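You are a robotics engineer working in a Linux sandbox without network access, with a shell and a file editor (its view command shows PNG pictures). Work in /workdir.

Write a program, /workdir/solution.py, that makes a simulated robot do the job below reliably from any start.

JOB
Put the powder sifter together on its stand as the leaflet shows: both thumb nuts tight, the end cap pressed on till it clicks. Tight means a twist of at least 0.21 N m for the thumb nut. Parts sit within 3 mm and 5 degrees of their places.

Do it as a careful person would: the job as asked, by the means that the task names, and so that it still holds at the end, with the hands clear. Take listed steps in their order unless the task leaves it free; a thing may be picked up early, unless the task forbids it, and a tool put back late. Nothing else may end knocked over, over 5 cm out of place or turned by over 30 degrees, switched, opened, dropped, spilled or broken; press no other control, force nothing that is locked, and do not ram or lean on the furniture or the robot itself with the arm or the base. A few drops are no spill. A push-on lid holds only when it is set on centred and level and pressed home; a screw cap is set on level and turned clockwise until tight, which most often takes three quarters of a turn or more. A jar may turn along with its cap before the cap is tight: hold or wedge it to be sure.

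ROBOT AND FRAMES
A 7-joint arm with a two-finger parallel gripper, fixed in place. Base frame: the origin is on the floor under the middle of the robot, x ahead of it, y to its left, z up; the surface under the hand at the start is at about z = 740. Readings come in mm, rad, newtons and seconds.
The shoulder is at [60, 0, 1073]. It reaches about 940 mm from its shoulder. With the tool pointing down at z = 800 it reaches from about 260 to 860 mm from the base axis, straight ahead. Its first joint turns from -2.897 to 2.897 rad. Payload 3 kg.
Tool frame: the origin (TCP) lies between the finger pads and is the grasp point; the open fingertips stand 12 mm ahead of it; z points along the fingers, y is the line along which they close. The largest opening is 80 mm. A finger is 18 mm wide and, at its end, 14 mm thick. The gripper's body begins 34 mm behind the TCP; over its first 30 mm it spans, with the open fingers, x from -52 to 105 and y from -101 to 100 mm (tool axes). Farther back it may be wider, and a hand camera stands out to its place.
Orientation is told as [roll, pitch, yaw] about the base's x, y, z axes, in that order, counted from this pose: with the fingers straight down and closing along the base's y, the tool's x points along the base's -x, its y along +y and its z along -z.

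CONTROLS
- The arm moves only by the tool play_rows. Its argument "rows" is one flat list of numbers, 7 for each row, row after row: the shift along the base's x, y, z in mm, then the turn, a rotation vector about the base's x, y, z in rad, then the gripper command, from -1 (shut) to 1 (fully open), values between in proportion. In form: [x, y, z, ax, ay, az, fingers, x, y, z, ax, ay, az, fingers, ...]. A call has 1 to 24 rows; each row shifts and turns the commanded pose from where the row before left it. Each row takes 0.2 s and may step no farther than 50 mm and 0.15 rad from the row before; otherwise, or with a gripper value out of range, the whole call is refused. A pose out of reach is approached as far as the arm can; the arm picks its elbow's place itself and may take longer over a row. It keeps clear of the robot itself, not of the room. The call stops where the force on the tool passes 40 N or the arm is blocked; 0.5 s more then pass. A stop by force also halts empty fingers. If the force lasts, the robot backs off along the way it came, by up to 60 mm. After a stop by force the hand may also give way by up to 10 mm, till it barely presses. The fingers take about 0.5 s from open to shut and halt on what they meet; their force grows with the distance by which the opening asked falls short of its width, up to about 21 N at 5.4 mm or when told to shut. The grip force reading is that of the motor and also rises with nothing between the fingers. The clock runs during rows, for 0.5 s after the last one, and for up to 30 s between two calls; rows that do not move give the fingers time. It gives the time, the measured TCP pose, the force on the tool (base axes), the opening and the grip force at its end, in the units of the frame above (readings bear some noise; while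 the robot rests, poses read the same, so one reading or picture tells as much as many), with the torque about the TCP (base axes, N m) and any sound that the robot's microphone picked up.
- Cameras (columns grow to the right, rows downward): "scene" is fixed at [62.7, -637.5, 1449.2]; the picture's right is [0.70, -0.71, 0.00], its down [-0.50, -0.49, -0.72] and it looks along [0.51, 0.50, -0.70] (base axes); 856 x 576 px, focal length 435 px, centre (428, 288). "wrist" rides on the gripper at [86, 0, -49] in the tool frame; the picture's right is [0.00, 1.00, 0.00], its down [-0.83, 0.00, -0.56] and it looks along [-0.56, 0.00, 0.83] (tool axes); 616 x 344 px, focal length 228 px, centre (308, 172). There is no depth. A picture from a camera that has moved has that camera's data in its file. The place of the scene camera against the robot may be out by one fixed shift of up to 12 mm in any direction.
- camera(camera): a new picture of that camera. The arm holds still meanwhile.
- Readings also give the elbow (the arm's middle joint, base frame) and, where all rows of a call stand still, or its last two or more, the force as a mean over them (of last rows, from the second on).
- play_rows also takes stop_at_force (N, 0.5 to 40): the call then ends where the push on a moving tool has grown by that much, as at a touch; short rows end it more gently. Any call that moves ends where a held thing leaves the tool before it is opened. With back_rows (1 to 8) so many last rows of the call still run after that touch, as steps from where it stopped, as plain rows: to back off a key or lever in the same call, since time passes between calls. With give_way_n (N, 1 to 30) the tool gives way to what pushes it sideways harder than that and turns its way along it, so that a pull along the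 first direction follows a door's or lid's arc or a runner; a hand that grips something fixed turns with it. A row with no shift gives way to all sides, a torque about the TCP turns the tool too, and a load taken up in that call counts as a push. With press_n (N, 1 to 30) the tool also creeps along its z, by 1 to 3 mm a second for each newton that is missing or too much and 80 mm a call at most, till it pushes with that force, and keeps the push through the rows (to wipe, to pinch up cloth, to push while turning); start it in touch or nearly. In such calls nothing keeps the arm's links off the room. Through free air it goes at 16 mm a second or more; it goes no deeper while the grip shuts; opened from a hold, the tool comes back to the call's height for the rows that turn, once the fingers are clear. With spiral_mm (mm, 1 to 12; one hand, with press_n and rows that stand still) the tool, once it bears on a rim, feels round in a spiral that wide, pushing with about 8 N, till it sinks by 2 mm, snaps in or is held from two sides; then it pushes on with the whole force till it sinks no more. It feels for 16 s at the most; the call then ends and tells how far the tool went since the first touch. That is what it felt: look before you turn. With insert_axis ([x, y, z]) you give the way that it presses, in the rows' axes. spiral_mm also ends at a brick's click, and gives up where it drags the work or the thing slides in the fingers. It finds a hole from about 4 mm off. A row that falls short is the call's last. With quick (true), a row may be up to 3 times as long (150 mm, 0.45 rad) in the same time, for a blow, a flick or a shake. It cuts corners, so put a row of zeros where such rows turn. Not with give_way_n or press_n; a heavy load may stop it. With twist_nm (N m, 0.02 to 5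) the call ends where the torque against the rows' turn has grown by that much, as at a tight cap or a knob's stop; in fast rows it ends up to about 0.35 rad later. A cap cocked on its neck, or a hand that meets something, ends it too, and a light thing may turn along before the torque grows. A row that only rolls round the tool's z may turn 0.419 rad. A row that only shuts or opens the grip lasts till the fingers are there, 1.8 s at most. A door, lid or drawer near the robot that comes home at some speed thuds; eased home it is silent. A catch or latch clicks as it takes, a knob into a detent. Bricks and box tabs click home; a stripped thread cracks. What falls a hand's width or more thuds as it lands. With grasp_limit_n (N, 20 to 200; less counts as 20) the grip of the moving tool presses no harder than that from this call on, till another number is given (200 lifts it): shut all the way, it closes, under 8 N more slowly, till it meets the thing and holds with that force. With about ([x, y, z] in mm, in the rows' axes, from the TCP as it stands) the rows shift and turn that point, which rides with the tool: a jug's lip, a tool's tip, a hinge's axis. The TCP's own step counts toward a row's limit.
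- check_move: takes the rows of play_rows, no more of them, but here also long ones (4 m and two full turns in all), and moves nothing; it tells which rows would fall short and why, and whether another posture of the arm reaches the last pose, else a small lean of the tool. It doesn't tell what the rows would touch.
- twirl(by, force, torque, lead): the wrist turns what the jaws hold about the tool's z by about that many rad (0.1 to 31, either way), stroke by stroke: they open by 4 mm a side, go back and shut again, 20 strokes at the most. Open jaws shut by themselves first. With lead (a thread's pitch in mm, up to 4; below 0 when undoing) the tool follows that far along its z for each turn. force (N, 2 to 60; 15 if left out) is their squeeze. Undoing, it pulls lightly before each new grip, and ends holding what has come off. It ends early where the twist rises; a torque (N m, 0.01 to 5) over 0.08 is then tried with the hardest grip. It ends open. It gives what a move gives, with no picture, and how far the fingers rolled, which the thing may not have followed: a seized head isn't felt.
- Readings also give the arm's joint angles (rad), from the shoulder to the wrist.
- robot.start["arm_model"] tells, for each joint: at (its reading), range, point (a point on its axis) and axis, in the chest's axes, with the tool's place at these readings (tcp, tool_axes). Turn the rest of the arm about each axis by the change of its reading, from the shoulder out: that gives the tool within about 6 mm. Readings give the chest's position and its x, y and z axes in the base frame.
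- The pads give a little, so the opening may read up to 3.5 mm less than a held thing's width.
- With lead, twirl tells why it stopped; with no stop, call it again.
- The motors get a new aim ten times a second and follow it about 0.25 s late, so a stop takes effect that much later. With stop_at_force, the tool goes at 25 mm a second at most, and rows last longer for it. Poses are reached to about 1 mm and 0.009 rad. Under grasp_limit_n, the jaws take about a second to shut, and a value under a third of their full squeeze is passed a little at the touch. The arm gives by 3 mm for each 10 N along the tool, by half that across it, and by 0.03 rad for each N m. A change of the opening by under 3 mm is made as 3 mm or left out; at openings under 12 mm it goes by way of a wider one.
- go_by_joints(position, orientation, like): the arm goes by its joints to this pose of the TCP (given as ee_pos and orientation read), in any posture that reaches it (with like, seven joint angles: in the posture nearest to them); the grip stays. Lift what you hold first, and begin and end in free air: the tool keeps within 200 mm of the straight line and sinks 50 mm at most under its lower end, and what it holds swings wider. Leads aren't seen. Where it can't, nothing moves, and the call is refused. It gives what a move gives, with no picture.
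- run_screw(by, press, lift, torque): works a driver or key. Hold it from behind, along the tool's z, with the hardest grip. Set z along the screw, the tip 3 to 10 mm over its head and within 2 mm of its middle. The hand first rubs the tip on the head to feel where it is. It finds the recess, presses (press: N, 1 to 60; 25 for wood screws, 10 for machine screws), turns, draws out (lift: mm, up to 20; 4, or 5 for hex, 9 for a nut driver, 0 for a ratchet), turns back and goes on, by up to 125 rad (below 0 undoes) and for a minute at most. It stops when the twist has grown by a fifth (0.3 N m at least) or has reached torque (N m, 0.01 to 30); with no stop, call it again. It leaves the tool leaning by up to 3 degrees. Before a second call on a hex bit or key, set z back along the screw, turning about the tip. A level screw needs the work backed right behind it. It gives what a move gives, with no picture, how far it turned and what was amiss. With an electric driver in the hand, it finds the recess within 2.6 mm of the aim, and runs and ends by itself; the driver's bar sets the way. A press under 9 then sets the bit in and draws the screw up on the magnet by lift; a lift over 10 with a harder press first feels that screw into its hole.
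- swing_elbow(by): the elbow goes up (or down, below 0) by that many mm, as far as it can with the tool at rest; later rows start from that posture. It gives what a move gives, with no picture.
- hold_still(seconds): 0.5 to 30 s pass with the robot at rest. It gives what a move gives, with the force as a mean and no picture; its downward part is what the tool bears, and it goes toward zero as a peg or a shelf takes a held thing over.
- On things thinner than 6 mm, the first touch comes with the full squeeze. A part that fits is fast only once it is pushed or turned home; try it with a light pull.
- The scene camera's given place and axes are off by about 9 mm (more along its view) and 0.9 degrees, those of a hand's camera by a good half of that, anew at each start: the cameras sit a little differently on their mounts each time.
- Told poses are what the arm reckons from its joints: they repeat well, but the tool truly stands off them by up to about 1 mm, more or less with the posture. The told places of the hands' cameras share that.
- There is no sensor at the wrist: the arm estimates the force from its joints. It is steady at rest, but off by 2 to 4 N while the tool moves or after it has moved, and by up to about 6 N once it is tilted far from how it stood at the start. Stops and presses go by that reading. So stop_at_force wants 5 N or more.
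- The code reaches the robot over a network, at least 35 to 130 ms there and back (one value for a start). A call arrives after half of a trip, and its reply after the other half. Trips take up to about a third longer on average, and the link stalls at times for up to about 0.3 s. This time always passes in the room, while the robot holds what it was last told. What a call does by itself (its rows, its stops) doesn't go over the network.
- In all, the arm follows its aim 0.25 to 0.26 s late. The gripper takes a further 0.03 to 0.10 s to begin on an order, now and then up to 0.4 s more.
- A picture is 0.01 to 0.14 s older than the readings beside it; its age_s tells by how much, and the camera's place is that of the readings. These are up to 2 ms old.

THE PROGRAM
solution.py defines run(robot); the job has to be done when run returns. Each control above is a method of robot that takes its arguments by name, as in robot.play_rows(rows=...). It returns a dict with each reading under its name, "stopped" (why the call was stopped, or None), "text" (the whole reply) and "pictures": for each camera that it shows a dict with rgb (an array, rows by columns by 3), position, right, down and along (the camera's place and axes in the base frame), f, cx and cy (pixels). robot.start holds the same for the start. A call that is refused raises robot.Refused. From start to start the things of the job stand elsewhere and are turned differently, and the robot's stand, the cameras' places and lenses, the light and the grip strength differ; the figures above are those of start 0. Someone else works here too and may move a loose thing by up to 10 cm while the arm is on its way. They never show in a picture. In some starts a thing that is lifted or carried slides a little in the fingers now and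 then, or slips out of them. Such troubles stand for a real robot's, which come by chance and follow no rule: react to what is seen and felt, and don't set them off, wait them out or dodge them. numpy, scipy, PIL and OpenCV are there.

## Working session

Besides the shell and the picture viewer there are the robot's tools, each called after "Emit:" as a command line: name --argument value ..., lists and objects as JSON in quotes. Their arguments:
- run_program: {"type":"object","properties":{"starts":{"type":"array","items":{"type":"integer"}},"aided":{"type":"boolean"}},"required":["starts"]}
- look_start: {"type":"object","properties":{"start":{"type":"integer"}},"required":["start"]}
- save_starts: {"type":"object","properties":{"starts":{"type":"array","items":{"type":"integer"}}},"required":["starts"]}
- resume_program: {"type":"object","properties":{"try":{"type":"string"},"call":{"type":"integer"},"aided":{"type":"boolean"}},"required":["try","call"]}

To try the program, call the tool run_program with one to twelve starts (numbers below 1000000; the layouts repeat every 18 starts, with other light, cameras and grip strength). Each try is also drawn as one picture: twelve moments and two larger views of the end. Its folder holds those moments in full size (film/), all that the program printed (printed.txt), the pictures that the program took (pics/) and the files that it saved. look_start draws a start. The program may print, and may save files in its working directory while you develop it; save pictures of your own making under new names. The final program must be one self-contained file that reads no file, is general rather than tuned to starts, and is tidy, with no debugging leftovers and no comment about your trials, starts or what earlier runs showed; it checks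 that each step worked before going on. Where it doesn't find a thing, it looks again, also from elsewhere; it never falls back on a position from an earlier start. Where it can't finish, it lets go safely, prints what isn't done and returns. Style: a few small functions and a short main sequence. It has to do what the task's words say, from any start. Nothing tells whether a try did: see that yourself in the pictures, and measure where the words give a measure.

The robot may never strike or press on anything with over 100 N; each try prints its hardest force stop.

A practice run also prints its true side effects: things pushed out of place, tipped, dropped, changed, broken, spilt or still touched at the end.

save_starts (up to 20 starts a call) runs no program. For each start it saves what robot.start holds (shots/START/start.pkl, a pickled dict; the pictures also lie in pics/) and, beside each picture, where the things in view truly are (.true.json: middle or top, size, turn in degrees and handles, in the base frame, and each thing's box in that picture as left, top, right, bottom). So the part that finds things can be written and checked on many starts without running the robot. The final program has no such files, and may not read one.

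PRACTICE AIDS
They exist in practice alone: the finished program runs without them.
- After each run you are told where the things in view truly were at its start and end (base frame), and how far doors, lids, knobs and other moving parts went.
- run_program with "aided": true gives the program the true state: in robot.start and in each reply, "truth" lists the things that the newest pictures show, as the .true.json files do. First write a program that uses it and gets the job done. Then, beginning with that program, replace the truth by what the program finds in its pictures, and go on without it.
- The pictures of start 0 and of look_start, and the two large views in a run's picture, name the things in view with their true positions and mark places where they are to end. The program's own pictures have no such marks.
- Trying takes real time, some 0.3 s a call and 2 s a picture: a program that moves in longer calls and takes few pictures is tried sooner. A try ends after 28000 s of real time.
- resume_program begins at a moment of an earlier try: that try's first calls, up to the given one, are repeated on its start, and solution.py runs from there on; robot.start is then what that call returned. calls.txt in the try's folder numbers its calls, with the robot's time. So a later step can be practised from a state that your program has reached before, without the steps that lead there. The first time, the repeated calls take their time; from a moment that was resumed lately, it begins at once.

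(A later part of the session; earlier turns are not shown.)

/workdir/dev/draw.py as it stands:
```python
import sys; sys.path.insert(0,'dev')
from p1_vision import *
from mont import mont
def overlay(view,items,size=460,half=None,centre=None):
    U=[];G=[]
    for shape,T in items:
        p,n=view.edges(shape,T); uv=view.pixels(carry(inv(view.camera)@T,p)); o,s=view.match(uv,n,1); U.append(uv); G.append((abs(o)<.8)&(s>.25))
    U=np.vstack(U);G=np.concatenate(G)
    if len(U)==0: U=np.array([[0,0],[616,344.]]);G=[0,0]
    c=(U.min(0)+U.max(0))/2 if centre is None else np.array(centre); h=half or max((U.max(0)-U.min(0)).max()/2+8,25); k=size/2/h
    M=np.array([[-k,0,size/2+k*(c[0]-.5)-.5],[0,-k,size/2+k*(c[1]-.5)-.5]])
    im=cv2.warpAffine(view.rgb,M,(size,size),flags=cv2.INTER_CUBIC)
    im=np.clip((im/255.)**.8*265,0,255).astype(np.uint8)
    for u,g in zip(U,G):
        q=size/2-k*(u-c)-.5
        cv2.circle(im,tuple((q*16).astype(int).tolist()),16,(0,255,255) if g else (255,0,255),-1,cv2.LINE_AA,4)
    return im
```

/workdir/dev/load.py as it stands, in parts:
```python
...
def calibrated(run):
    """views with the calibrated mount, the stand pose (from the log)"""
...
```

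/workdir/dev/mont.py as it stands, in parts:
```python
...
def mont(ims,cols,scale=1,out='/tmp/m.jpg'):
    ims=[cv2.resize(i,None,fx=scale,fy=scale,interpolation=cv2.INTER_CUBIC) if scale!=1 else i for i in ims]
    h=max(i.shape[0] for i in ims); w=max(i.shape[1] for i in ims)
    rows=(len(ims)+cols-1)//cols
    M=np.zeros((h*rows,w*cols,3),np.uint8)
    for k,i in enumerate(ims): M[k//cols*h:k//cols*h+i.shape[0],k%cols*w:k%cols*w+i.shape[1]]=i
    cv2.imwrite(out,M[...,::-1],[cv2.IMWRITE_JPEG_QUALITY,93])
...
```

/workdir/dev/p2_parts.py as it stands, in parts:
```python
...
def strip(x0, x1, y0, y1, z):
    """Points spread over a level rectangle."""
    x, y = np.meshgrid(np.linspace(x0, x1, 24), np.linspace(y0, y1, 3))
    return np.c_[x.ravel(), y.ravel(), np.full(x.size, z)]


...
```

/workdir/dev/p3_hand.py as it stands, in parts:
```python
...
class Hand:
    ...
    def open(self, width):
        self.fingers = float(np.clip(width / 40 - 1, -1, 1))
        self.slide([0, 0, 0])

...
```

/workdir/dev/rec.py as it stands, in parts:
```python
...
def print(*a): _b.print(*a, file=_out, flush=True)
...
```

Emit:
run_program --starts '[55,56,57,58,59,60]' --aided true

```text
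start 55: the program ran to its end; ended at 767 s after 358 calls; force stops 0; side effects: none; picture: runs/014_start55/film.png
truly, at the start (base frame, mm): catch cup middle [421.0, 674.0, 770.0], turned -94.0 degrees; hopper cradle middle [254.0, 817.0, 746.0], turned -38.0 degrees; sifter hopper middle [89.0, 770.0, 776.0], turned 24.0 degrees; sieve disc middle [504.0, 587.0, 759.0], turned -55.0 degrees; sifter paddle middle [671.0, 343.0, 788.0], turned -74.0 degrees; bridge bar middle [599.0, 495.0, 746.0], turned -124.0 degrees; sifter crank middle [460.0, 333.0, 759.0], turned -121.0 degrees; thumb nut middle [136.0, 523.0, 748.0], turned 13.0 degrees; thumb nut middle [267.0, 391.0, 748.0], turned -84.0 degrees; end cap middle [644.0, 407.0, 748.0], turned -45.0 degrees
truly, at the end (base frame, mm): catch cup middle [360.0, 531.0, 782.0], turned -76.0 degrees; hopper cradle middle [360.0, 531.0, 851.0], turned -45.0 degrees; sifter hopper middle [360.0, 531.0, 864.0], turned 25.0 degrees; sieve disc middle [360.0, 530.0, 880.0], turned -25.0 degrees; bridge bar middle [361.0, 531.0, 911.0], turned -45.0 degrees; sifter crank middle [376.0, 516.0, 937.0], turned -44.0 degrees; thumb nut middle [304.0, 587.0, 925.0], turned 19.0 degrees; thumb nut middle [417.0, 474.0, 925.0], turned -59.0 degrees; end cap middle [360.0, 531.0, 939.0], turned 28.0 degrees

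start 56: the program ran to its end; ended at 799 s after 306 calls; force stops 0; side effects: none; picture: runs/014_start56/film.png
truly, at the start (base frame, mm): catch cup middle [92.0, 491.0, 770.0], turned 50.0 degrees; hopper cradle middle [181.0, 752.0, 746.0], turned 117.0 degrees; sifter hopper middle [67.0, 637.0, 776.0], turned 27.0 degrees; sieve disc middle [525.0, 399.0, 759.0], turned -21.0 degrees; sifter paddle middle [466.0, 183.0, 788.0], turned -79.0 degrees; bridge bar middle [617.0, 426.0, 746.0], turned 136.0 degrees; sifter crank middle [428.0, 627.0, 759.0], turned -49.0 degrees; thumb nut middle [342.0, 569.0, 748.0], turned 159.0 degrees; thumb nut middle [184.0, 594.0, 748.0], turned -95.0 degrees; end cap middle [315.0, 313.0, 748.0], turned -143.0 degrees; peg block middle [466.0, 183.0, 754.0], turned -79.0 degrees
truly, at the end (base frame, mm): catch cup middle [290.0, 460.0, 782.0], turned 35.0 degrees; hopper cradle middle [289.0, 460.0, 851.0], turned 135.0 degrees; sifter hopper middle [290.0, 460.0, 864.0], turned 27.0 degrees; sieve disc middle [290.0, 459.0, 880.0], turned -6.0 degrees; bridge bar middle [290.0, 459.0, 911.0], turned 135.0 degrees; sifter crank middle [305.0, 444.0, 937.0], turned -45.0 degrees; thumb nut middle [233.0, 516.0, 925.0], turned -70.0 degrees; thumb nut middle [346.0, 403.0, 925.0], turned -168.0 degrees; end cap middle [290.0, 459.0, 938.0], turned -83.0 degrees; leaflet middle [524.0, 733.0, 873.0], turned -46.0 degrees

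start 57: the program ran to its end; ended at 752 s after 323 calls; force stops 0; side effects: none; picture: runs/014_start57/film.png
truly, at the start (base frame, mm): catch cup middle [418.0, 542.0, 770.0], turned -122.0 degrees; hopper cradle middle [230.0, 729.0, 746.0], turned 177.0 degrees; sifter hopper middle [91.0, 636.0, 776.0], turned 146.0 degrees; sieve disc middle [454.0, 396.0, 759.0], turned 65.0 degrees; sifter paddle middle [515.0, 271.0, 788.0], turned -50.0 degrees; bridge bar middle [618.0, 309.0, 746.0], turned 152.0 degrees; sifter crank middle [401.0, 300.0, 759.0], turned 45.0 degrees; thumb nut middle [318.0, 265.0, 748.0], turned 37.0 degrees; thumb nut middle [363.0, 362.0, 748.0], turned 169.0 degrees; end cap middle [160.0, 435.0, 748.0], turned 35.0 degrees
truly, at the end (base frame, mm): hopper cradle middle [290.0, 531.0, 851.0], turned 135.0 degrees; sifter hopper middle [290.0, 531.0, 864.0], turned 147.0 degrees; sieve disc middle [290.0, 531.0, 880.0], turned 80.0 degrees; bridge bar middle [290.0, 530.0, 911.0], turned -45.0 degrees; sifter crank middle [305.0, 515.0, 937.0], turned -45.0 degrees; thumb nut middle [233.0, 587.0, 925.0], turned 73.0 degrees; thumb nut middle [346.0, 474.0, 925.0], turned -157.0 degrees; end cap middle [290.0, 531.0, 939.0], turned 98.0 degrees; leaflet middle [507.0, 813.0, 873.0], turned -33.0 degrees

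start 58: the program ran to its end; ended at 759 s after 276 calls; force stops 0; side effects: none; picture: runs/014_start58/film.png
truly, at the start (base frame, mm): catch cup middle [18.0, 748.0, 770.0], turned 135.0 degrees; hopper cradle middle [379.0, 699.0, 746.0], turned 123.0 degrees; sifter hopper middle [206.0, 691.0, 776.0], turned -132.0 degrees; sieve disc middle [328.0, 387.0, 759.0], turned 71.0 degrees; sifter paddle middle [499.0, 208.0, 788.0], turned -61.0 degrees; bridge bar middle [560.0, 503.0, 746.0], turned 37.0 degrees; sifter crank middle [430.0, 330.0, 759.0], turned -158.0 degrees; thumb nut middle [177.0, 567.0, 748.0], turned 151.0 degrees; thumb nut middle [222.0, 595.0, 748.0], turned -128.0 degrees; end cap middle [467.0, 544.0, 748.0], turned 16.0 degrees
truly, at the end (base frame, mm): catch cup middle [360.0, 530.0, 782.0], turned 120.0 degrees; hopper cradle middle [361.0, 530.0, 851.0], turned 135.0 degrees; sifter hopper middle [361.0, 530.0, 864.0], turned -117.0 degrees; sieve disc middle [360.0, 530.0, 880.0], turned 85.0 degrees; sifter paddle middle [360.0, 530.0, 902.0], turned -44.0 degrees; bridge bar middle [361.0, 530.0, 911.0], turned 135.0 degrees; sifter crank middle [376.0, 516.0, 937.0], turned -44.0 degrees; thumb nut middle [304.0, 587.0, 925.0], turned -155.0 degrees; thumb nut middle [417.0, 474.0, 925.0], turned -20.0 degrees; end cap middle [360.0, 530.0, 939.0], turned -89.0 degrees; leaflet middle [637.0, 764.0, 873.0], turned -50.0 degrees

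start 59: the program ran to its end; ended at 1012 s after 720 calls; force stops 0; side effects: none; picture: runs/014_start59/film.png
truly, at the start (base frame, mm): catch cup middle [216.0, 406.0, 770.0], turned 173.0 degrees; hopper cradle middle [351.0, 693.0, 746.0], turned -45.0 degrees; sifter hopper middle [121.0, 678.0, 776.0], turned 131.0 degrees; sieve disc middle [364.0, 268.0, 759.0], turned 9.0 degrees; sifter paddle middle [537.0, 267.0, 788.0], turned -43.0 degrees; bridge bar middle [498.0, 562.0, 746.0], turned -81.0 degrees; sifter crank middle [566.0, 391.0, 759.0], turned -55.0 degrees; thumb nut middle [72.0, 753.0, 748.0], turned 131.0 degrees; thumb nut middle [383.0, 372.0, 748.0], turned 53.0 degrees; end cap middle [337.0, 597.0, 748.0], turned -93.0 degrees
truly, at the end (base frame, mm): catch cup middle [290.0, 530.0, 782.0], turned -172.0 degrees; hopper cradle middle [290.0, 530.0, 851.0], turned -46.0 degrees; sifter hopper middle [290.0, 531.0, 864.0], turned 130.0 degrees; sieve disc middle [290.0, 530.0, 880.0], turned 23.0 degrees; sifter paddle middle [290.0, 530.0, 902.0], turned -45.0 degrees; bridge bar middle [499.0, 562.0, 746.0], turned -82.0 degrees; thumb nut middle [72.0, 753.0, 748.0], turned 131.0 degrees; leaflet middle [527.0, 833.0, 873.0], turned -49.0 degrees; peg block middle [537.0, 267.0, 754.0], turned -43.0 degrees; sealed citric acid tub middle [898.0, 488.0, 804.0], turned -45.0 degrees

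start 60: the program ran to its end; ended at 705 s after 270 calls; force stops 0; side effects: none; picture: runs/014_start60/film.png
truly, at the start (base frame, mm): catch cup middle [176.0, 517.0, 770.0], turned 179.0 degrees; hopper cradle middle [229.0, 723.0, 746.0], turned -50.0 degrees; sifter hopper middle [51.0, 666.0, 776.0], turned -109.0 degrees; sieve disc middle [511.0, 486.0, 759.0], turned 171.0 degrees; sifter paddle middle [453.0, 265.0, 788.0], turned -14.0 degrees; bridge bar middle [694.0, 418.0, 746.0], turned 173.0 degrees; sifter crank middle [432.0, 666.0, 759.0], turned -36.0 degrees; thumb nut middle [189.0, 424.0, 748.0], turned 80.0 degrees; thumb nut middle [532.0, 371.0, 748.0], turned 19.0 degrees; end cap middle [327.0, 301.0, 748.0], turned 141.0 degrees
truly, at the end (base frame, mm): hopper cradle middle [326.0, 495.0, 851.0], turned -45.0 degrees; sifter hopper middle [326.0, 495.0, 864.0], turned -109.0 degrees; sieve disc middle [326.0, 495.0, 880.0], turned -174.0 degrees; bridge bar middle [326.0, 495.0, 911.0], turned -45.0 degrees; sifter crank middle [341.0, 481.0, 937.0], turned -44.0 degrees; thumb nut middle [269.0, 552.0, 925.0], turned 131.0 degrees; thumb nut middle [382.0, 438.0, 925.0], turned 53.0 degrees; end cap middle [326.0, 496.0, 938.0], turned -158.0 degrees; leaflet middle [577.0, 775.0, 873.0], turned -41.0 degrees
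```

```bash
cd /workdir; for s in 55 56 57 58 59 60; do echo "== $s"; grep -B0 "SLID\|BLOCK\|TROUBLE\|MOVED\|ROOM\|EMPTY\|Stopped\|together\|Error\|survey" runs/014_start$s/log.txt | cut -c1-135 | head -40; done
```

```text
== 55
 17 survey 3 bar[600. 495.]0.97 crank[471. 351.]0.94 disc[504. 587.]0.89 cradle[254. 817.]0.89 hopper[ 89. 770.]0.87 cup[421. 675.]0.79
--
 28   held [0.7 -0.0 -0.1] [-0.1 -0.0 0.0] [1.3 -0.1 -0.1] [-0.0 0.6 0.0] 0.36 0.55 53.60 SLID
--
 74   NEIGHBOUR MOVED bridge bar [12.8 18.3]
--
 98   NEIGHBOUR MOVED bridge bar [-13.0 -18.1]
--
115   held [0.1 0.0 -0.1] [-0.1 -0.1 0.4] [0.2 0.0 -0.3] [-0.0 -0.7 0.3] 0.64 0.76 9.40 SLID
--
120   MOVED [9.8 14.2 0.3]
--
139   BLOCKED [0.2 0.3 32.6] 0.14
--
144   BLOCKED [-0.9 0.5 32.8] 0.19
--
149   BLOCKED [-1.1 1.1 32.9] 0.20
--
158   BLOCKED [-3.5 1.5 33.1] 0.22
--
164   BLOCKED [-2.6 2.9 32.8] 0.19
--
172   BLOCKED [-2.7 1.5 32.9] 0.33
--
180   BLOCKED [-1.5 3.4 32.8] 0.19
--
188   BLOCKED [-4.0 0.3 32.8] 0.08
--
194   BLOCKED [-2.2 0.7 33.0] 0.22
--
199   BLOCKED [-4.1 3.0 32.9] 0.22
200 TROUBLE the bridge bar does not go into its place
--
210 survey 3 crank[471. 350.]0.97 bar[583. 505.]0.87 cap[644. 407.]0.75 nut[137. 524.]0.69 nut[268. 391.]0.57
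--
328   held [0.1 -0.2 0.0] [-0.0 -0.0 0.3] [0.1 -0.1 0.9] [-0.0 -0.1 0.4] 0.54 0.80 15.00 SLID
--
342   held [-0.2 -0.0 -0.1] [-0.0 0.0 0.0] [0.2 -0.1 -0.6] [0.0 0.3 -0.0] 0.71 0.91 16.80 SLID
--
The sifter is put together.
== 56
 30 survey 9 bar[617. 426.]0.98 disc[526. 399.]0.94 crank[415. 643.]0.89 cradle[181. 753.]0.88 cap[315. 314.]0.87 hopper[ 68. 637.]0.84
--
 58   held [-0.4 0.4 -0.3] [0.0 -0.1 -0.1] [-0.0 0.3 -0.4] [-0.1 -0.2 -0.4] 0.74 0.89 10.10 SLID
--
199 TROUBLE the fingers met something over the thumb nut
220 survey 9 crank[413. 643.]0.91 cap[315. 313.]0.87 nut[184. 595.]0.43
--
237   BLOCKED [0.2 0.3 13.7] 0.23
--
The sifter is put together.
== 57
 17 survey 3 bar[617. 309.]0.95 crank[386. 285.]0.94 hopper[ 90. 636.]0.88 cap[160. 436.]0.88 cradle[229. 730.]0.84 disc[454. 396.]0.82
--
 23   MOVED [80.2 -21.1 -0.1]
--
 80   held [0.0 1.0 0.0] [0.1 -0.1 0.1] [0.1 1.0 -0.1] [0.2 -0.1 0.2] 0.77 0.91 3.30 SLID
--
165   BLOCKED [-0.2 -0.2 13.7] 0.36
--
243   held [0.3 0.2 -0.1] [-0.1 -0.1 0.3] [0.6 0.3 -1.0] [-0.1 -0.5 -0.2] 0.73 0.90 14.90 SLID
--
270   BLOCKED [-0.3 -0.2 5.8] 0.50
--
275   BLOCKED [-0.3 0.1 5.9] 0.22
--
280   BLOCKED [1.2 0.3 6.6] 0.23
--
286   BLOCKED [-0.7 -0.2 5.8] 0.17
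--
293   BLOCKED [0.3 1.2 7.6] 0.19
--
301   BLOCKED [0.4 -0.6 5.9] 0.18
--
307   BLOCKED [1.3 1.7 7.6] 0.25
--
The sifter is put together.
== 58
 30 survey 9 bar[561. 502.]0.98 disc[328. 387.]0.98 crank[449. 338.]0.89 cradle[379. 699.]0.84 cap[467. 544.]0.82 nut[177. 566.]0.68 cu
--
 40   held [-0.0 -0.0 -0.3] [0.0 0.1 0.0] [-0.2 -0.0 -0.8] [-0.1 -0.1 -0.0] 0.39 0.60 54.70 SLID
--
 61   held [-0.3 0.4 -0.4] [0.3 -0.0 -0.4] [0.8 0.2 -1.0] [0.1 -0.3 -1.6] 0.68 0.89 10.40 SLID
--
 86   held [-0.0 0.7 0.1] [-0.0 -0.2 -0.1] [0.0 0.7 -0.1] [0.3 0.1 0.0] 0.72 0.87 3.20 SLID
--
136   MOVED [-7.0 -51.4 -0.3]
--
The sifter is put together.
== 59
 30 survey 9 bar[499. 560.]0.98 disc[366. 266.]0.97 crank[558. 407.]0.89 cradle[354. 692.]0.84 cap[340. 597.]0.83 cup[217. 406.]0.80 ho
--
 30 MAKE ROOM end cap 288.19
--
 40 TROUBLE the arm was stopped on its way (stopped in row 12: the held thing left the tool; the commanded pose is now the measured one
 61 survey 9 bar[498. 560.]0.98 disc[365. 267.]0.97 crank[558. 407.]0.89 cradle[353. 692.]0.86 cup[218. 404.]0.73 hopper[123. 677.]0.70
--
159   MOVED [-1.6 11.4 0.1]
--
161   MOVED [-2.0 11.7 0.0]
--
172   held [-0.0 -0.2 -0.4] [-0.0 -0.2 0.1] [-0.0 -0.3 -1.1] [-0.0 0.2 -0.0] 0.60 0.78 23.20 SLID
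--
175   BLOCKED [0.3 -0.0 32.5] 0.36
--
184   BLOCKED [-0.5 -0.3 32.8] 0.26
--
193   BLOCKED [1.4 -0.9 32.9] 0.15
--
201   BLOCKED [-0.6 0.0 32.7] 0.15
--
208   BLOCKED [0.2 -0.1 32.8] 0.12
--
213   BLOCKED [0.8 -2.1 33.0] 0.15
--
219   BLOCKED [2.5 -0.6 32.5] 0.21
--
227   BLOCKED [0.6 -3.8 32.8] 0.29
--
235   BLOCKED [2.7 -4.2 32.8] 0.19
--
240   BLOCKED [-0.8 -1.4 32.8] 0.19
241 TROUBLE the bridge bar does not go into its place
--
274 survey 9 bar[499. 561.]0.98 crank[558. 407.]0.91 nut[ 75. 752.]0.65 cap[418. 439.]0.61 nut[385. 371.]0.46
--
276   MOVED [-2.9 16.6 0.2]
--
289   held [0.0 0.2 -0.0] [0.0 -0.0 0.1] [-0.0 -0.3 -2.9] [-0.0 -0.7 -0.2] 0.18 0.81 23.60 SLID
--
== 60
 17 survey 3 hopper[ 51. 666.]0.98 bar[695. 418.]0.93 cradle[230. 724.]0.90 disc[512. 486.]0.89 cap[328. 301.]0.87 crank[415. 679.]0.80
--
 48   held [-0.8 -0.2 -0.3] [-0.1 -0.0 -0.5] [-0.4 -0.2 -0.5] [-0.0 -0.1 -0.0] 0.80 0.93 10.40 SLID
--
 69   held [0.0 1.0 0.2] [0.0 -0.2 0.1] [0.1 0.9 0.1] [0.3 -0.2 0.3] 0.72 0.93 3.30 SLID
--
 83   NEIGHBOUR MOVED bridge bar [-19.2 2.2]
--
122   MOVED [18.8 -2.4 0.1]
--
The sifter is put together.
```

```bash
cd /workdir && cat > dev/stat.py <<'EOF'
import sys,re,numpy as np,glob,collections
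np.set_printoptions(linewidth=200,suppress=True,precision=2)
names=['catch cup','hopper cradle','sifter hopper','sieve disc','sifter paddle','bridge bar','thumb nut','sifter crank','end cap']
S=collections.defaultdict(lambda:collections.defaultdict(list))
for d in sys.argv[1:]:
    part=None
    for l in open(d+'/log.txt'):
        t=l[4:].strip()
        if t in names: part=t; continue
        g=[np.array(x.split(),float) for x in re.findall(r'\[([-0-9. e]*)\]',l)]
        if t.startswith('true-est') and norm_ok(g[0]) if 0 else t.startswith('true-est') and np.abs(g[0]).max()<20: S[part]['true-est'].append(g[0])
        if t.startswith('rests'): S[part]['rests'].append(np.r_[g[0],[float(x) for x in l.split(']')[-1].split()]])
        if t.startswith('approach'): S[part]['approach share'].append([float(l.split(']')[-1])])
        if t.startswith('base'): S[part]['base'].append(np.r_[g[1],float(l.split(']')[1].split()[0])])
        if t.startswith('lowered') and g[1][2]<(10 if part=='thumb nut' else 3): S[part]['seated'].append(g[1])
for p in names:
    for k,v in S[p].items():
        v=np.array(v); print(f'{p:14s}{k:15s}',len(v),'mean',v.mean(0),'sd',v.std(0),'min',v.min(0),'max',v.max(0))
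EOF
python dev/stat.py runs/014_*; grep -h -A1 "SLID" runs/014_*/log.txt | grep -v "^--" | paste - - | awk '{print}' | cut -c1-175 | head -30
```

```text
catch cup     approach share  8 mean [0.69] sd [0.25] min [0.06] max [0.98]
catch cup     true-est        19 mean [ 0.32  0.12 -0.29] sd [0.39 0.48 0.76] min [-0.3 -0.8 -2.1] max [1.3 1.4 1. ]
catch cup     seated          6 mean [ 0.05 -0.08  0.05] sd [0.3  0.32 0.29] min [-0.3 -0.6 -0.5] max [0.5 0.4 0.5]
catch cup     rests           6 mean [0.12 0.07 0.17 0.   0.83] sd [0.34 0.34 0.07 0.   0.04] min [-0.5  -0.4   0.1   0.    0.76] max [0.5  0.6  0.3  0.   0.87]
hopper cradle approach share  6 mean [0.89] sd [0.02] min [0.87] max [0.92]
hopper cradle true-est        18 mean [0.06 0.15 0.09] sd [0.25 0.37 0.8 ] min [-0.3 -0.7 -1.6] max [0.6 0.8 1.5]
hopper cradle seated          6 mean [-0.2  -0.03 -0.4 ] sd [0.28 0.57 0.28] min [-0.7 -1.  -0.8] max [0.2 0.7 0.1]
hopper cradle rests           6 mean [-0.15  0.18 -0.27 -0.14  0.85] sd [0.41 0.25 0.16 0.28 0.03] min [-0.6  -0.3  -0.5  -0.59  0.81] max [0.4  0.5  0.   0.34 0.89]
sifter hopper approach share  6 mean [0.92] sd [0.02] min [0.9] max [0.94]
sifter hopper true-est        18 mean [-0.24  0.14  0.12] sd [0.34 0.48 0.75] min [-0.8 -0.6 -1.4] max [0.4 1.3 1.5]
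sifter hopper base            6 mean [-0.18  0.22  0.85] sd [0.45 0.27 0.02] min [-0.7  -0.3   0.82] max [0.4  0.5  0.88]
sifter hopper seated          6 mean [ 0.02  0.38 -0.7 ] sd [0.31 0.42 0.23] min [-0.4 -0.1 -1. ] max [ 0.5  1.2 -0.3]
sifter hopper rests           6 mean [-0.35  0.52 -0.4   0.    0.88] sd [0.65 0.37 0.2  0.   0.04] min [-1.4  -0.2  -0.7   0.    0.83] max [ 0.5   0.9  -0.1   0.    0.91]
sieve disc    approach share  6 mean [0.89] sd [0.06] min [0.77] max [0.94]
sieve disc    true-est        18 mean [-0.33 -0.19  0.22] sd [0.37 0.36 0.69] min [-0.8 -0.9 -1.2] max [0.5 0.4 1.5]
sieve disc    seated          6 mean [-0.03  0.32  0.2 ] sd [0.41 0.3  0.27] min [-0.6 -0.1 -0.3] max [0.7 0.7 0.5]
sieve disc    rests           6 mean [-0.18  0.08  0.5   0.    0.83] sd [0.35 0.38 0.21 0.   0.04] min [-0.9  -0.5   0.1   0.    0.76] max [0.2 0.6 0.8 0.  0.9]
sifter paddle approach share  6 mean [0.88] sd [0.04] min [0.83] max [0.93]
sifter paddle true-est        18 mean [-0.6  -0.17 -0.11] sd [0.52 0.35 0.93] min [-1.5 -0.8 -2. ] max [0.4 0.7 1.2]
sifter paddle base            6 mean [-0.15  0.1   0.8 ] sd [0.37 0.32 0.04] min [-0.9  -0.4   0.73] max [0.3  0.6  0.87]
sifter paddle seated          6 mean [-0.07  0.05  0.93] sd [0.21 0.46 0.5 ] min [-0.5 -0.6  0.4] max [0.2 0.6 1.9]
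sifter paddle rests           6 mean [-0.63  0.93  0.18  0.25  0.81] sd [0.23 0.5  0.31 0.17 0.04] min [-0.9   0.2  -0.2  -0.01  0.74] max [-0.3   1.7   0.8   0.49  0.85]
bridge bar    approach share  12 mean [0.79] sd [0.25] min [0.04] max [0.99]
bridge bar    true-est        151 mean [-9.06  0.45 -0.2 ] sd [3.76 0.39 0.58] min [-15.6  -0.6  -1.7] max [0.4 1.4 1.1]
bridge bar    seated          10 mean [ 0.06  0.   -0.28] sd [0.29 0.45 0.57] min [-0.4 -0.5 -1.1] max [0.5 0.8 0.6]
bridge bar    rests           5 mean [ 0.48  0.44  0.2  -0.05  0.97] sd [0.22 0.37 0.19 0.12 0.01] min [ 0.3  -0.3  -0.1  -0.26  0.96] max [0.9  0.7  0.5  0.09 0.99]
thumb nut     approach share  11 mean [0.54] sd [0.04] min [0.49] max [0.6]
thumb nut     true-est        34 mean [ 0.17  0.03 -0.06] sd [0.53 0.39 0.52] min [-0.8 -0.7 -1.2] max [1.3 0.8 0.9]
thumb nut     seated          10 mean [-0.06 -0.31  8.18] sd [0.31 0.44 0.33] min [-0.6 -1.2  7.5] max [0.5 0.2 8.7]
thumb nut     rests           10 mean [0.18 0.12 0.45 0.   0.56] sd [0.27 0.29 0.24 0.   0.05] min [-0.2  -0.3  -0.    0.    0.48] max [0.7  0.7  0.8  0.   0.65]
sifter crank  approach share  5 mean [0.92] sd [0.02] min [0.89] max [0.95]
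sifter crank  true-est        15 mean [-0.75 -0.03  0.77] sd [0.44 0.48 0.7 ] min [-1.9 -0.8 -0.4] max [-0.3  0.7  1.9]
sifter crank  base            5 mean [0.32 0.42 0.92] sd [0.32 0.31 0.03] min [ 0.   -0.2   0.87] max [0.7  0.6  0.95]
sifter crank  seated          5 mean [-0.5   0.72  0.18] sd [0.33 0.27 0.5 ] min [-0.9  0.3 -0.4] max [-0.1  1.1  0.8]
sifter crank  rests           5 mean [0.02 0.64 0.08 0.12 0.81] sd [0.42 0.32 0.44 0.79 0.05] min [-0.7   0.1  -0.6  -1.09  0.73] max [0.4  1.1  0.7  1.27 0.87]
end cap       approach share  5 mean [0.95] sd [0.04] min [0.87] max [0.98]
end cap       true-est        29 mean [ 0.33  0.06 -0.22] sd [0.39 0.36 0.59] min [-0.6 -0.7 -1.1] max [1.  0.8 1. ]
end cap       base            12 mean [-0.81  0.83  0.46] sd [0.23 0.41 0.15] min [-1.  -0.1  0.2] max [-0.2  1.4  0.7]
end cap       seated          5 mean [-0.06 -0.48  1.1 ] sd [0.43 0.52 0.21] min [-0.8 -1.4  0.7] max [ 0.5 -0.   1.3]
end cap       rests           5 mean [0.84 0.3  1.46 0.   0.95] sd [0.52 0.46 0.49 0.   0.01] min [ 0.2  -0.4   0.7   0.    0.93] max [1.7  0.9  2.   0.   0.97]
 28   held [0.7 -0.0 -0.1] [-0.1 -0.0 0.0] [1.3 -0.1 -0.1] [-0.0 0.6 0.0] 0.36 0.55 53.60 SLID	 28     true-est (hand) [0.5 -0.4 -0.2] tilt 1 est 0.99
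115   held [0.1 0.0 -0.1] [-0.1 -0.1 0.4] [0.2 0.0 -0.3] [-0.0 -0.7 0.3] 0.64 0.76 9.40 SLID	115     true-est (hand) [-1.5 -0.3 0.9] tilt 0 est 0.40
328   held [0.1 -0.2 0.0] [-0.0 -0.0 0.3] [0.1 -0.1 0.9] [-0.0 -0.1 0.4] 0.54 0.80 15.00 SLID	328     true-est (hand) [-0.3 0.3 -0.4] tilt 1 est 0.22
342   held [-0.2 -0.0 -0.1] [-0.0 0.0 0.0] [0.2 -0.1 -0.6] [0.0 0.3 -0.0] 0.71 0.91 16.80 SLID	342     true-est (hand) [-0.6 -0.5 1.0] tilt 0 est 0.25
 58   held [-0.4 0.4 -0.3] [0.0 -0.1 -0.1] [-0.0 0.3 -0.4] [-0.1 -0.2 -0.4] 0.74 0.89 10.10 SLID	 58     true-est (hand) [0.3 -0.1 0.3] tilt 0 est 0.35
 80   held [0.0 1.0 0.0] [0.1 -0.1 0.1] [0.1 1.0 -0.1] [0.2 -0.1 0.2] 0.77 0.91 3.30 SLID	 80     true-est (hand) [-0.4 0.4 0.4] tilt 0 est 0.36
243   held [0.3 0.2 -0.1] [-0.1 -0.1 0.3] [0.6 0.3 -1.0] [-0.1 -0.5 -0.2] 0.73 0.90 14.90 SLID	243     true-est (hand) [-1.2 -0.8 1.3] tilt 0 est 0.52
 40   held [-0.0 -0.0 -0.3] [0.0 0.1 0.0] [-0.2 -0.0 -0.8] [-0.1 -0.1 -0.0] 0.39 0.60 54.70 SLID	 40     true-est (hand) [0.7 -0.0 1.0] tilt 0 est 0.15
 61   held [-0.3 0.4 -0.4] [0.3 -0.0 -0.4] [0.8 0.2 -1.0] [0.1 -0.3 -1.6] 0.68 0.89 10.40 SLID	 61     true-est (hand) [0.2 0.5 1.3] tilt 0 est 0.29
 86   held [-0.0 0.7 0.1] [-0.0 -0.2 -0.1] [0.0 0.7 -0.1] [0.3 0.1 0.0] 0.72 0.87 3.20 SLID	 86     true-est (hand) [-0.2 0.4 1.5] tilt 0 est 0.29
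172   held [-0.0 -0.2 -0.4] [-0.0 -0.2 0.1] [-0.0 -0.3 -1.1] [-0.0 0.2 -0.0] 0.60 0.78 23.20 SLID	172     true-est (hand) [-14.9 0.9 -0.6] tilt 0 est 0.34
289   held [0.0 0.2 -0.0] [0.0 -0.0 0.1] [-0.0 -0.3 -2.9] [-0.0 -0.7 -0.2] 0.18 0.81 23.60 SLID	289     true-est (hand) [-9.7 1.1 -1.3] tilt 1 est 0.65
425   held [0.0 -0.2 -0.4] [-0.0 -0.1 0.2] [0.0 -0.3 -1.1] [-0.0 0.2 0.1] 0.61 0.79 23.60 SLID	425     true-est (hand) [-8.5 0.5 -1.0] tilt 0 est 0.31
533   held [-0.0 -0.1 -0.5] [-0.0 -0.2 -0.0] [0.0 -0.3 -1.4] [-0.0 0.2 -0.2] 0.55 0.76 23.60 SLID	533     true-est (hand) [-7.8 1.0 -0.3] tilt 0 est 0.34
647   held [0.0 -0.2 -0.4] [-0.0 -0.1 0.0] [-0.0 -0.3 -1.0] [-0.0 0.2 -0.0] 0.69 0.80 23.60 SLID	647     true-est (hand) [-9.9 0.5 -0.6] tilt 0 est 0.37
 48   held [-0.8 -0.2 -0.3] [-0.1 -0.0 -0.5] [-0.4 -0.2 -0.5] [-0.0 -0.1 -0.0] 0.80 0.93 10.40 SLID	 48     true-est (hand) [0.1 0.2 -0.3] tilt 0 est 0.25
 69   held [0.0 1.0 0.2] [0.0 -0.2 0.1] [0.1 0.9 0.1] [0.3 -0.2 0.3] 0.72 0.93 3.30 SLID	 69     true-est (hand) [0.2 0.4 -0.4] tilt 1 est 0.44
```

```bash
cd /workdir && for s in 55 59; do sed -n '/sifter paddle$/,/BLOCKED/p' runs/014_start$s/log.txt | grep -v "held\|grip" | cut -c1-130 | head -24; done; cat > /tmp/a.py <<'EOF'
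exec(open('/workdir/dev/load.py').read())
ims=[]
for run,cs in (('runs/014_start55',(110,142)),('runs/014_start59',(146,180))):
    L,D,stand=calibrated(run)
    for c in D:
        if cs[0]<=c<=cs[1]:
            im=np.ascontiguousarray(D[c].rgb[::-1,::-1][20:240,198:418]); im=cv2.resize(im,(320,320),interpolation=cv2.INTER_CUBIC); cv2.putText(im,run[-2:]+':'+str(c),(5,20),0,0.7,(255,255,0),2); ims.append(im)
mont(ims[:20],5)
EOF
python /tmp/a.py
```

```text
 96 sifter paddle
 98   NEIGHBOUR MOVED bridge bar [-13.0 -18.1]
100   approach [-1.2 0.8 -0.1] [671.7 343.7 751.9] 0.90
107     true-est (hand) [-1.2 -0.0 0.9] tilt 0 est 0.18
107   seating 0.00 [8.7 25.1 32.9 38.2 84.9 99.0] 0.51
109     true-est (hand) [-1.2 0.1 -0.2] tilt 0 est 0.44
109   drift [0.1 0.0 -0.3] 0.11 0.89
109   base [0.1 -0.0] 0.79 [-0.9 -0.4]
114   lowered [0.6 -0.3 36.4] [0.0 0.3 0.6] [0.1 -0.9 0.4] stopped in row 21: the force on the tool changed b
115     true-est (hand) [-1.5 -0.3 0.9] tilt 0 est 0.40
118   drift [-0.0 0.2 -0.4] 0.09 0.78
118   rests [-0.9 0.2 0.1] 0.49 0.74
118 bridge bar
120   MOVED [9.8 14.2 0.3]
124   approach [-4.5 -6.4 -0.4] [604.7 503.4 739.6] 0.76
131     true-est (hand) [-9.2 -0.5 0.9] tilt 0 est 0.06
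131   seating 1.92 [9.7 13.2 16.0 16.0 82.0 99.0] 1.30
133     true-est (hand) [-9.7 0.1 0.5] tilt 0 est 0.21
133   drift [-0.0 0.6 -0.2] -0.10 0.90
138   lowered [0.2 -0.3 36.4] [0.2 0.3 32.6] [-0.6 -0.3 -0.7] stopped in row 5: the force on the tool changed by
139     true-est (hand) [-9.9 0.2 1.0] tilt 0 est 0.14
139   BLOCKED [0.2 0.3 32.6] 0.14
139 sifter paddle
143   approach [-1.2 -0.6 0.0] [537.3 267.7 753.1] 0.87
149     true-est (hand) [-0.8 -0.1 -0.8] tilt 0 est 0.11
149   seating 0.36 [8.7 24.2 20.9 48.3 83.6 99.0] 0.15
151     true-est (hand) [-0.4 -0.3 -2.0] tilt 1 est 0.40
151   drift [-0.5 -0.3 -0.3] -0.08 0.83
151   base [-0.0 -0.1] 0.83 [-0.1 0.2]
153   lowered [0.3 -0.4 36.4] [-0.1 -0.5 1.0] [-2.1 -0.2 1.7] stopped in row 22: the force on the tool changed b
154     true-est (hand) [-0.2 -0.2 -1.1] tilt 1 est 0.24
157   drift [-0.5 -0.5 -0.1] 0.03 0.72
157   rests [-0.7 0.6 0.3] 0.14 0.83
157 bridge bar
159   MOVED [-1.6 11.4 0.1]
161   MOVED [-2.0 11.7 0.0]
165   approach [1.0 -6.2 -0.2] [495.6 576.8 741.4] 0.72
170     true-est (hand) [-15.6 -0.2 -0.8] tilt 0 est 0.17
170   seating 1.56 [8.9 12.6 15.8 15.8 81.8 99.0] 1.19
172     true-est (hand) [-14.9 0.9 -0.6] tilt 0 est 0.34
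172   drift [-0.3 -0.5 -0.0] 0.00 0.98
174   lowered [0.1 0.1 36.5] [0.3 -0.0 32.4] [-2.1 -2.5 1.9] stopped in row 7: the force on the tool changed by
175     true-est (hand) [-14.9 0.7 -0.2] tilt 0 est 0.36
175   BLOCKED [0.3 -0.0 32.5] 0.36
```

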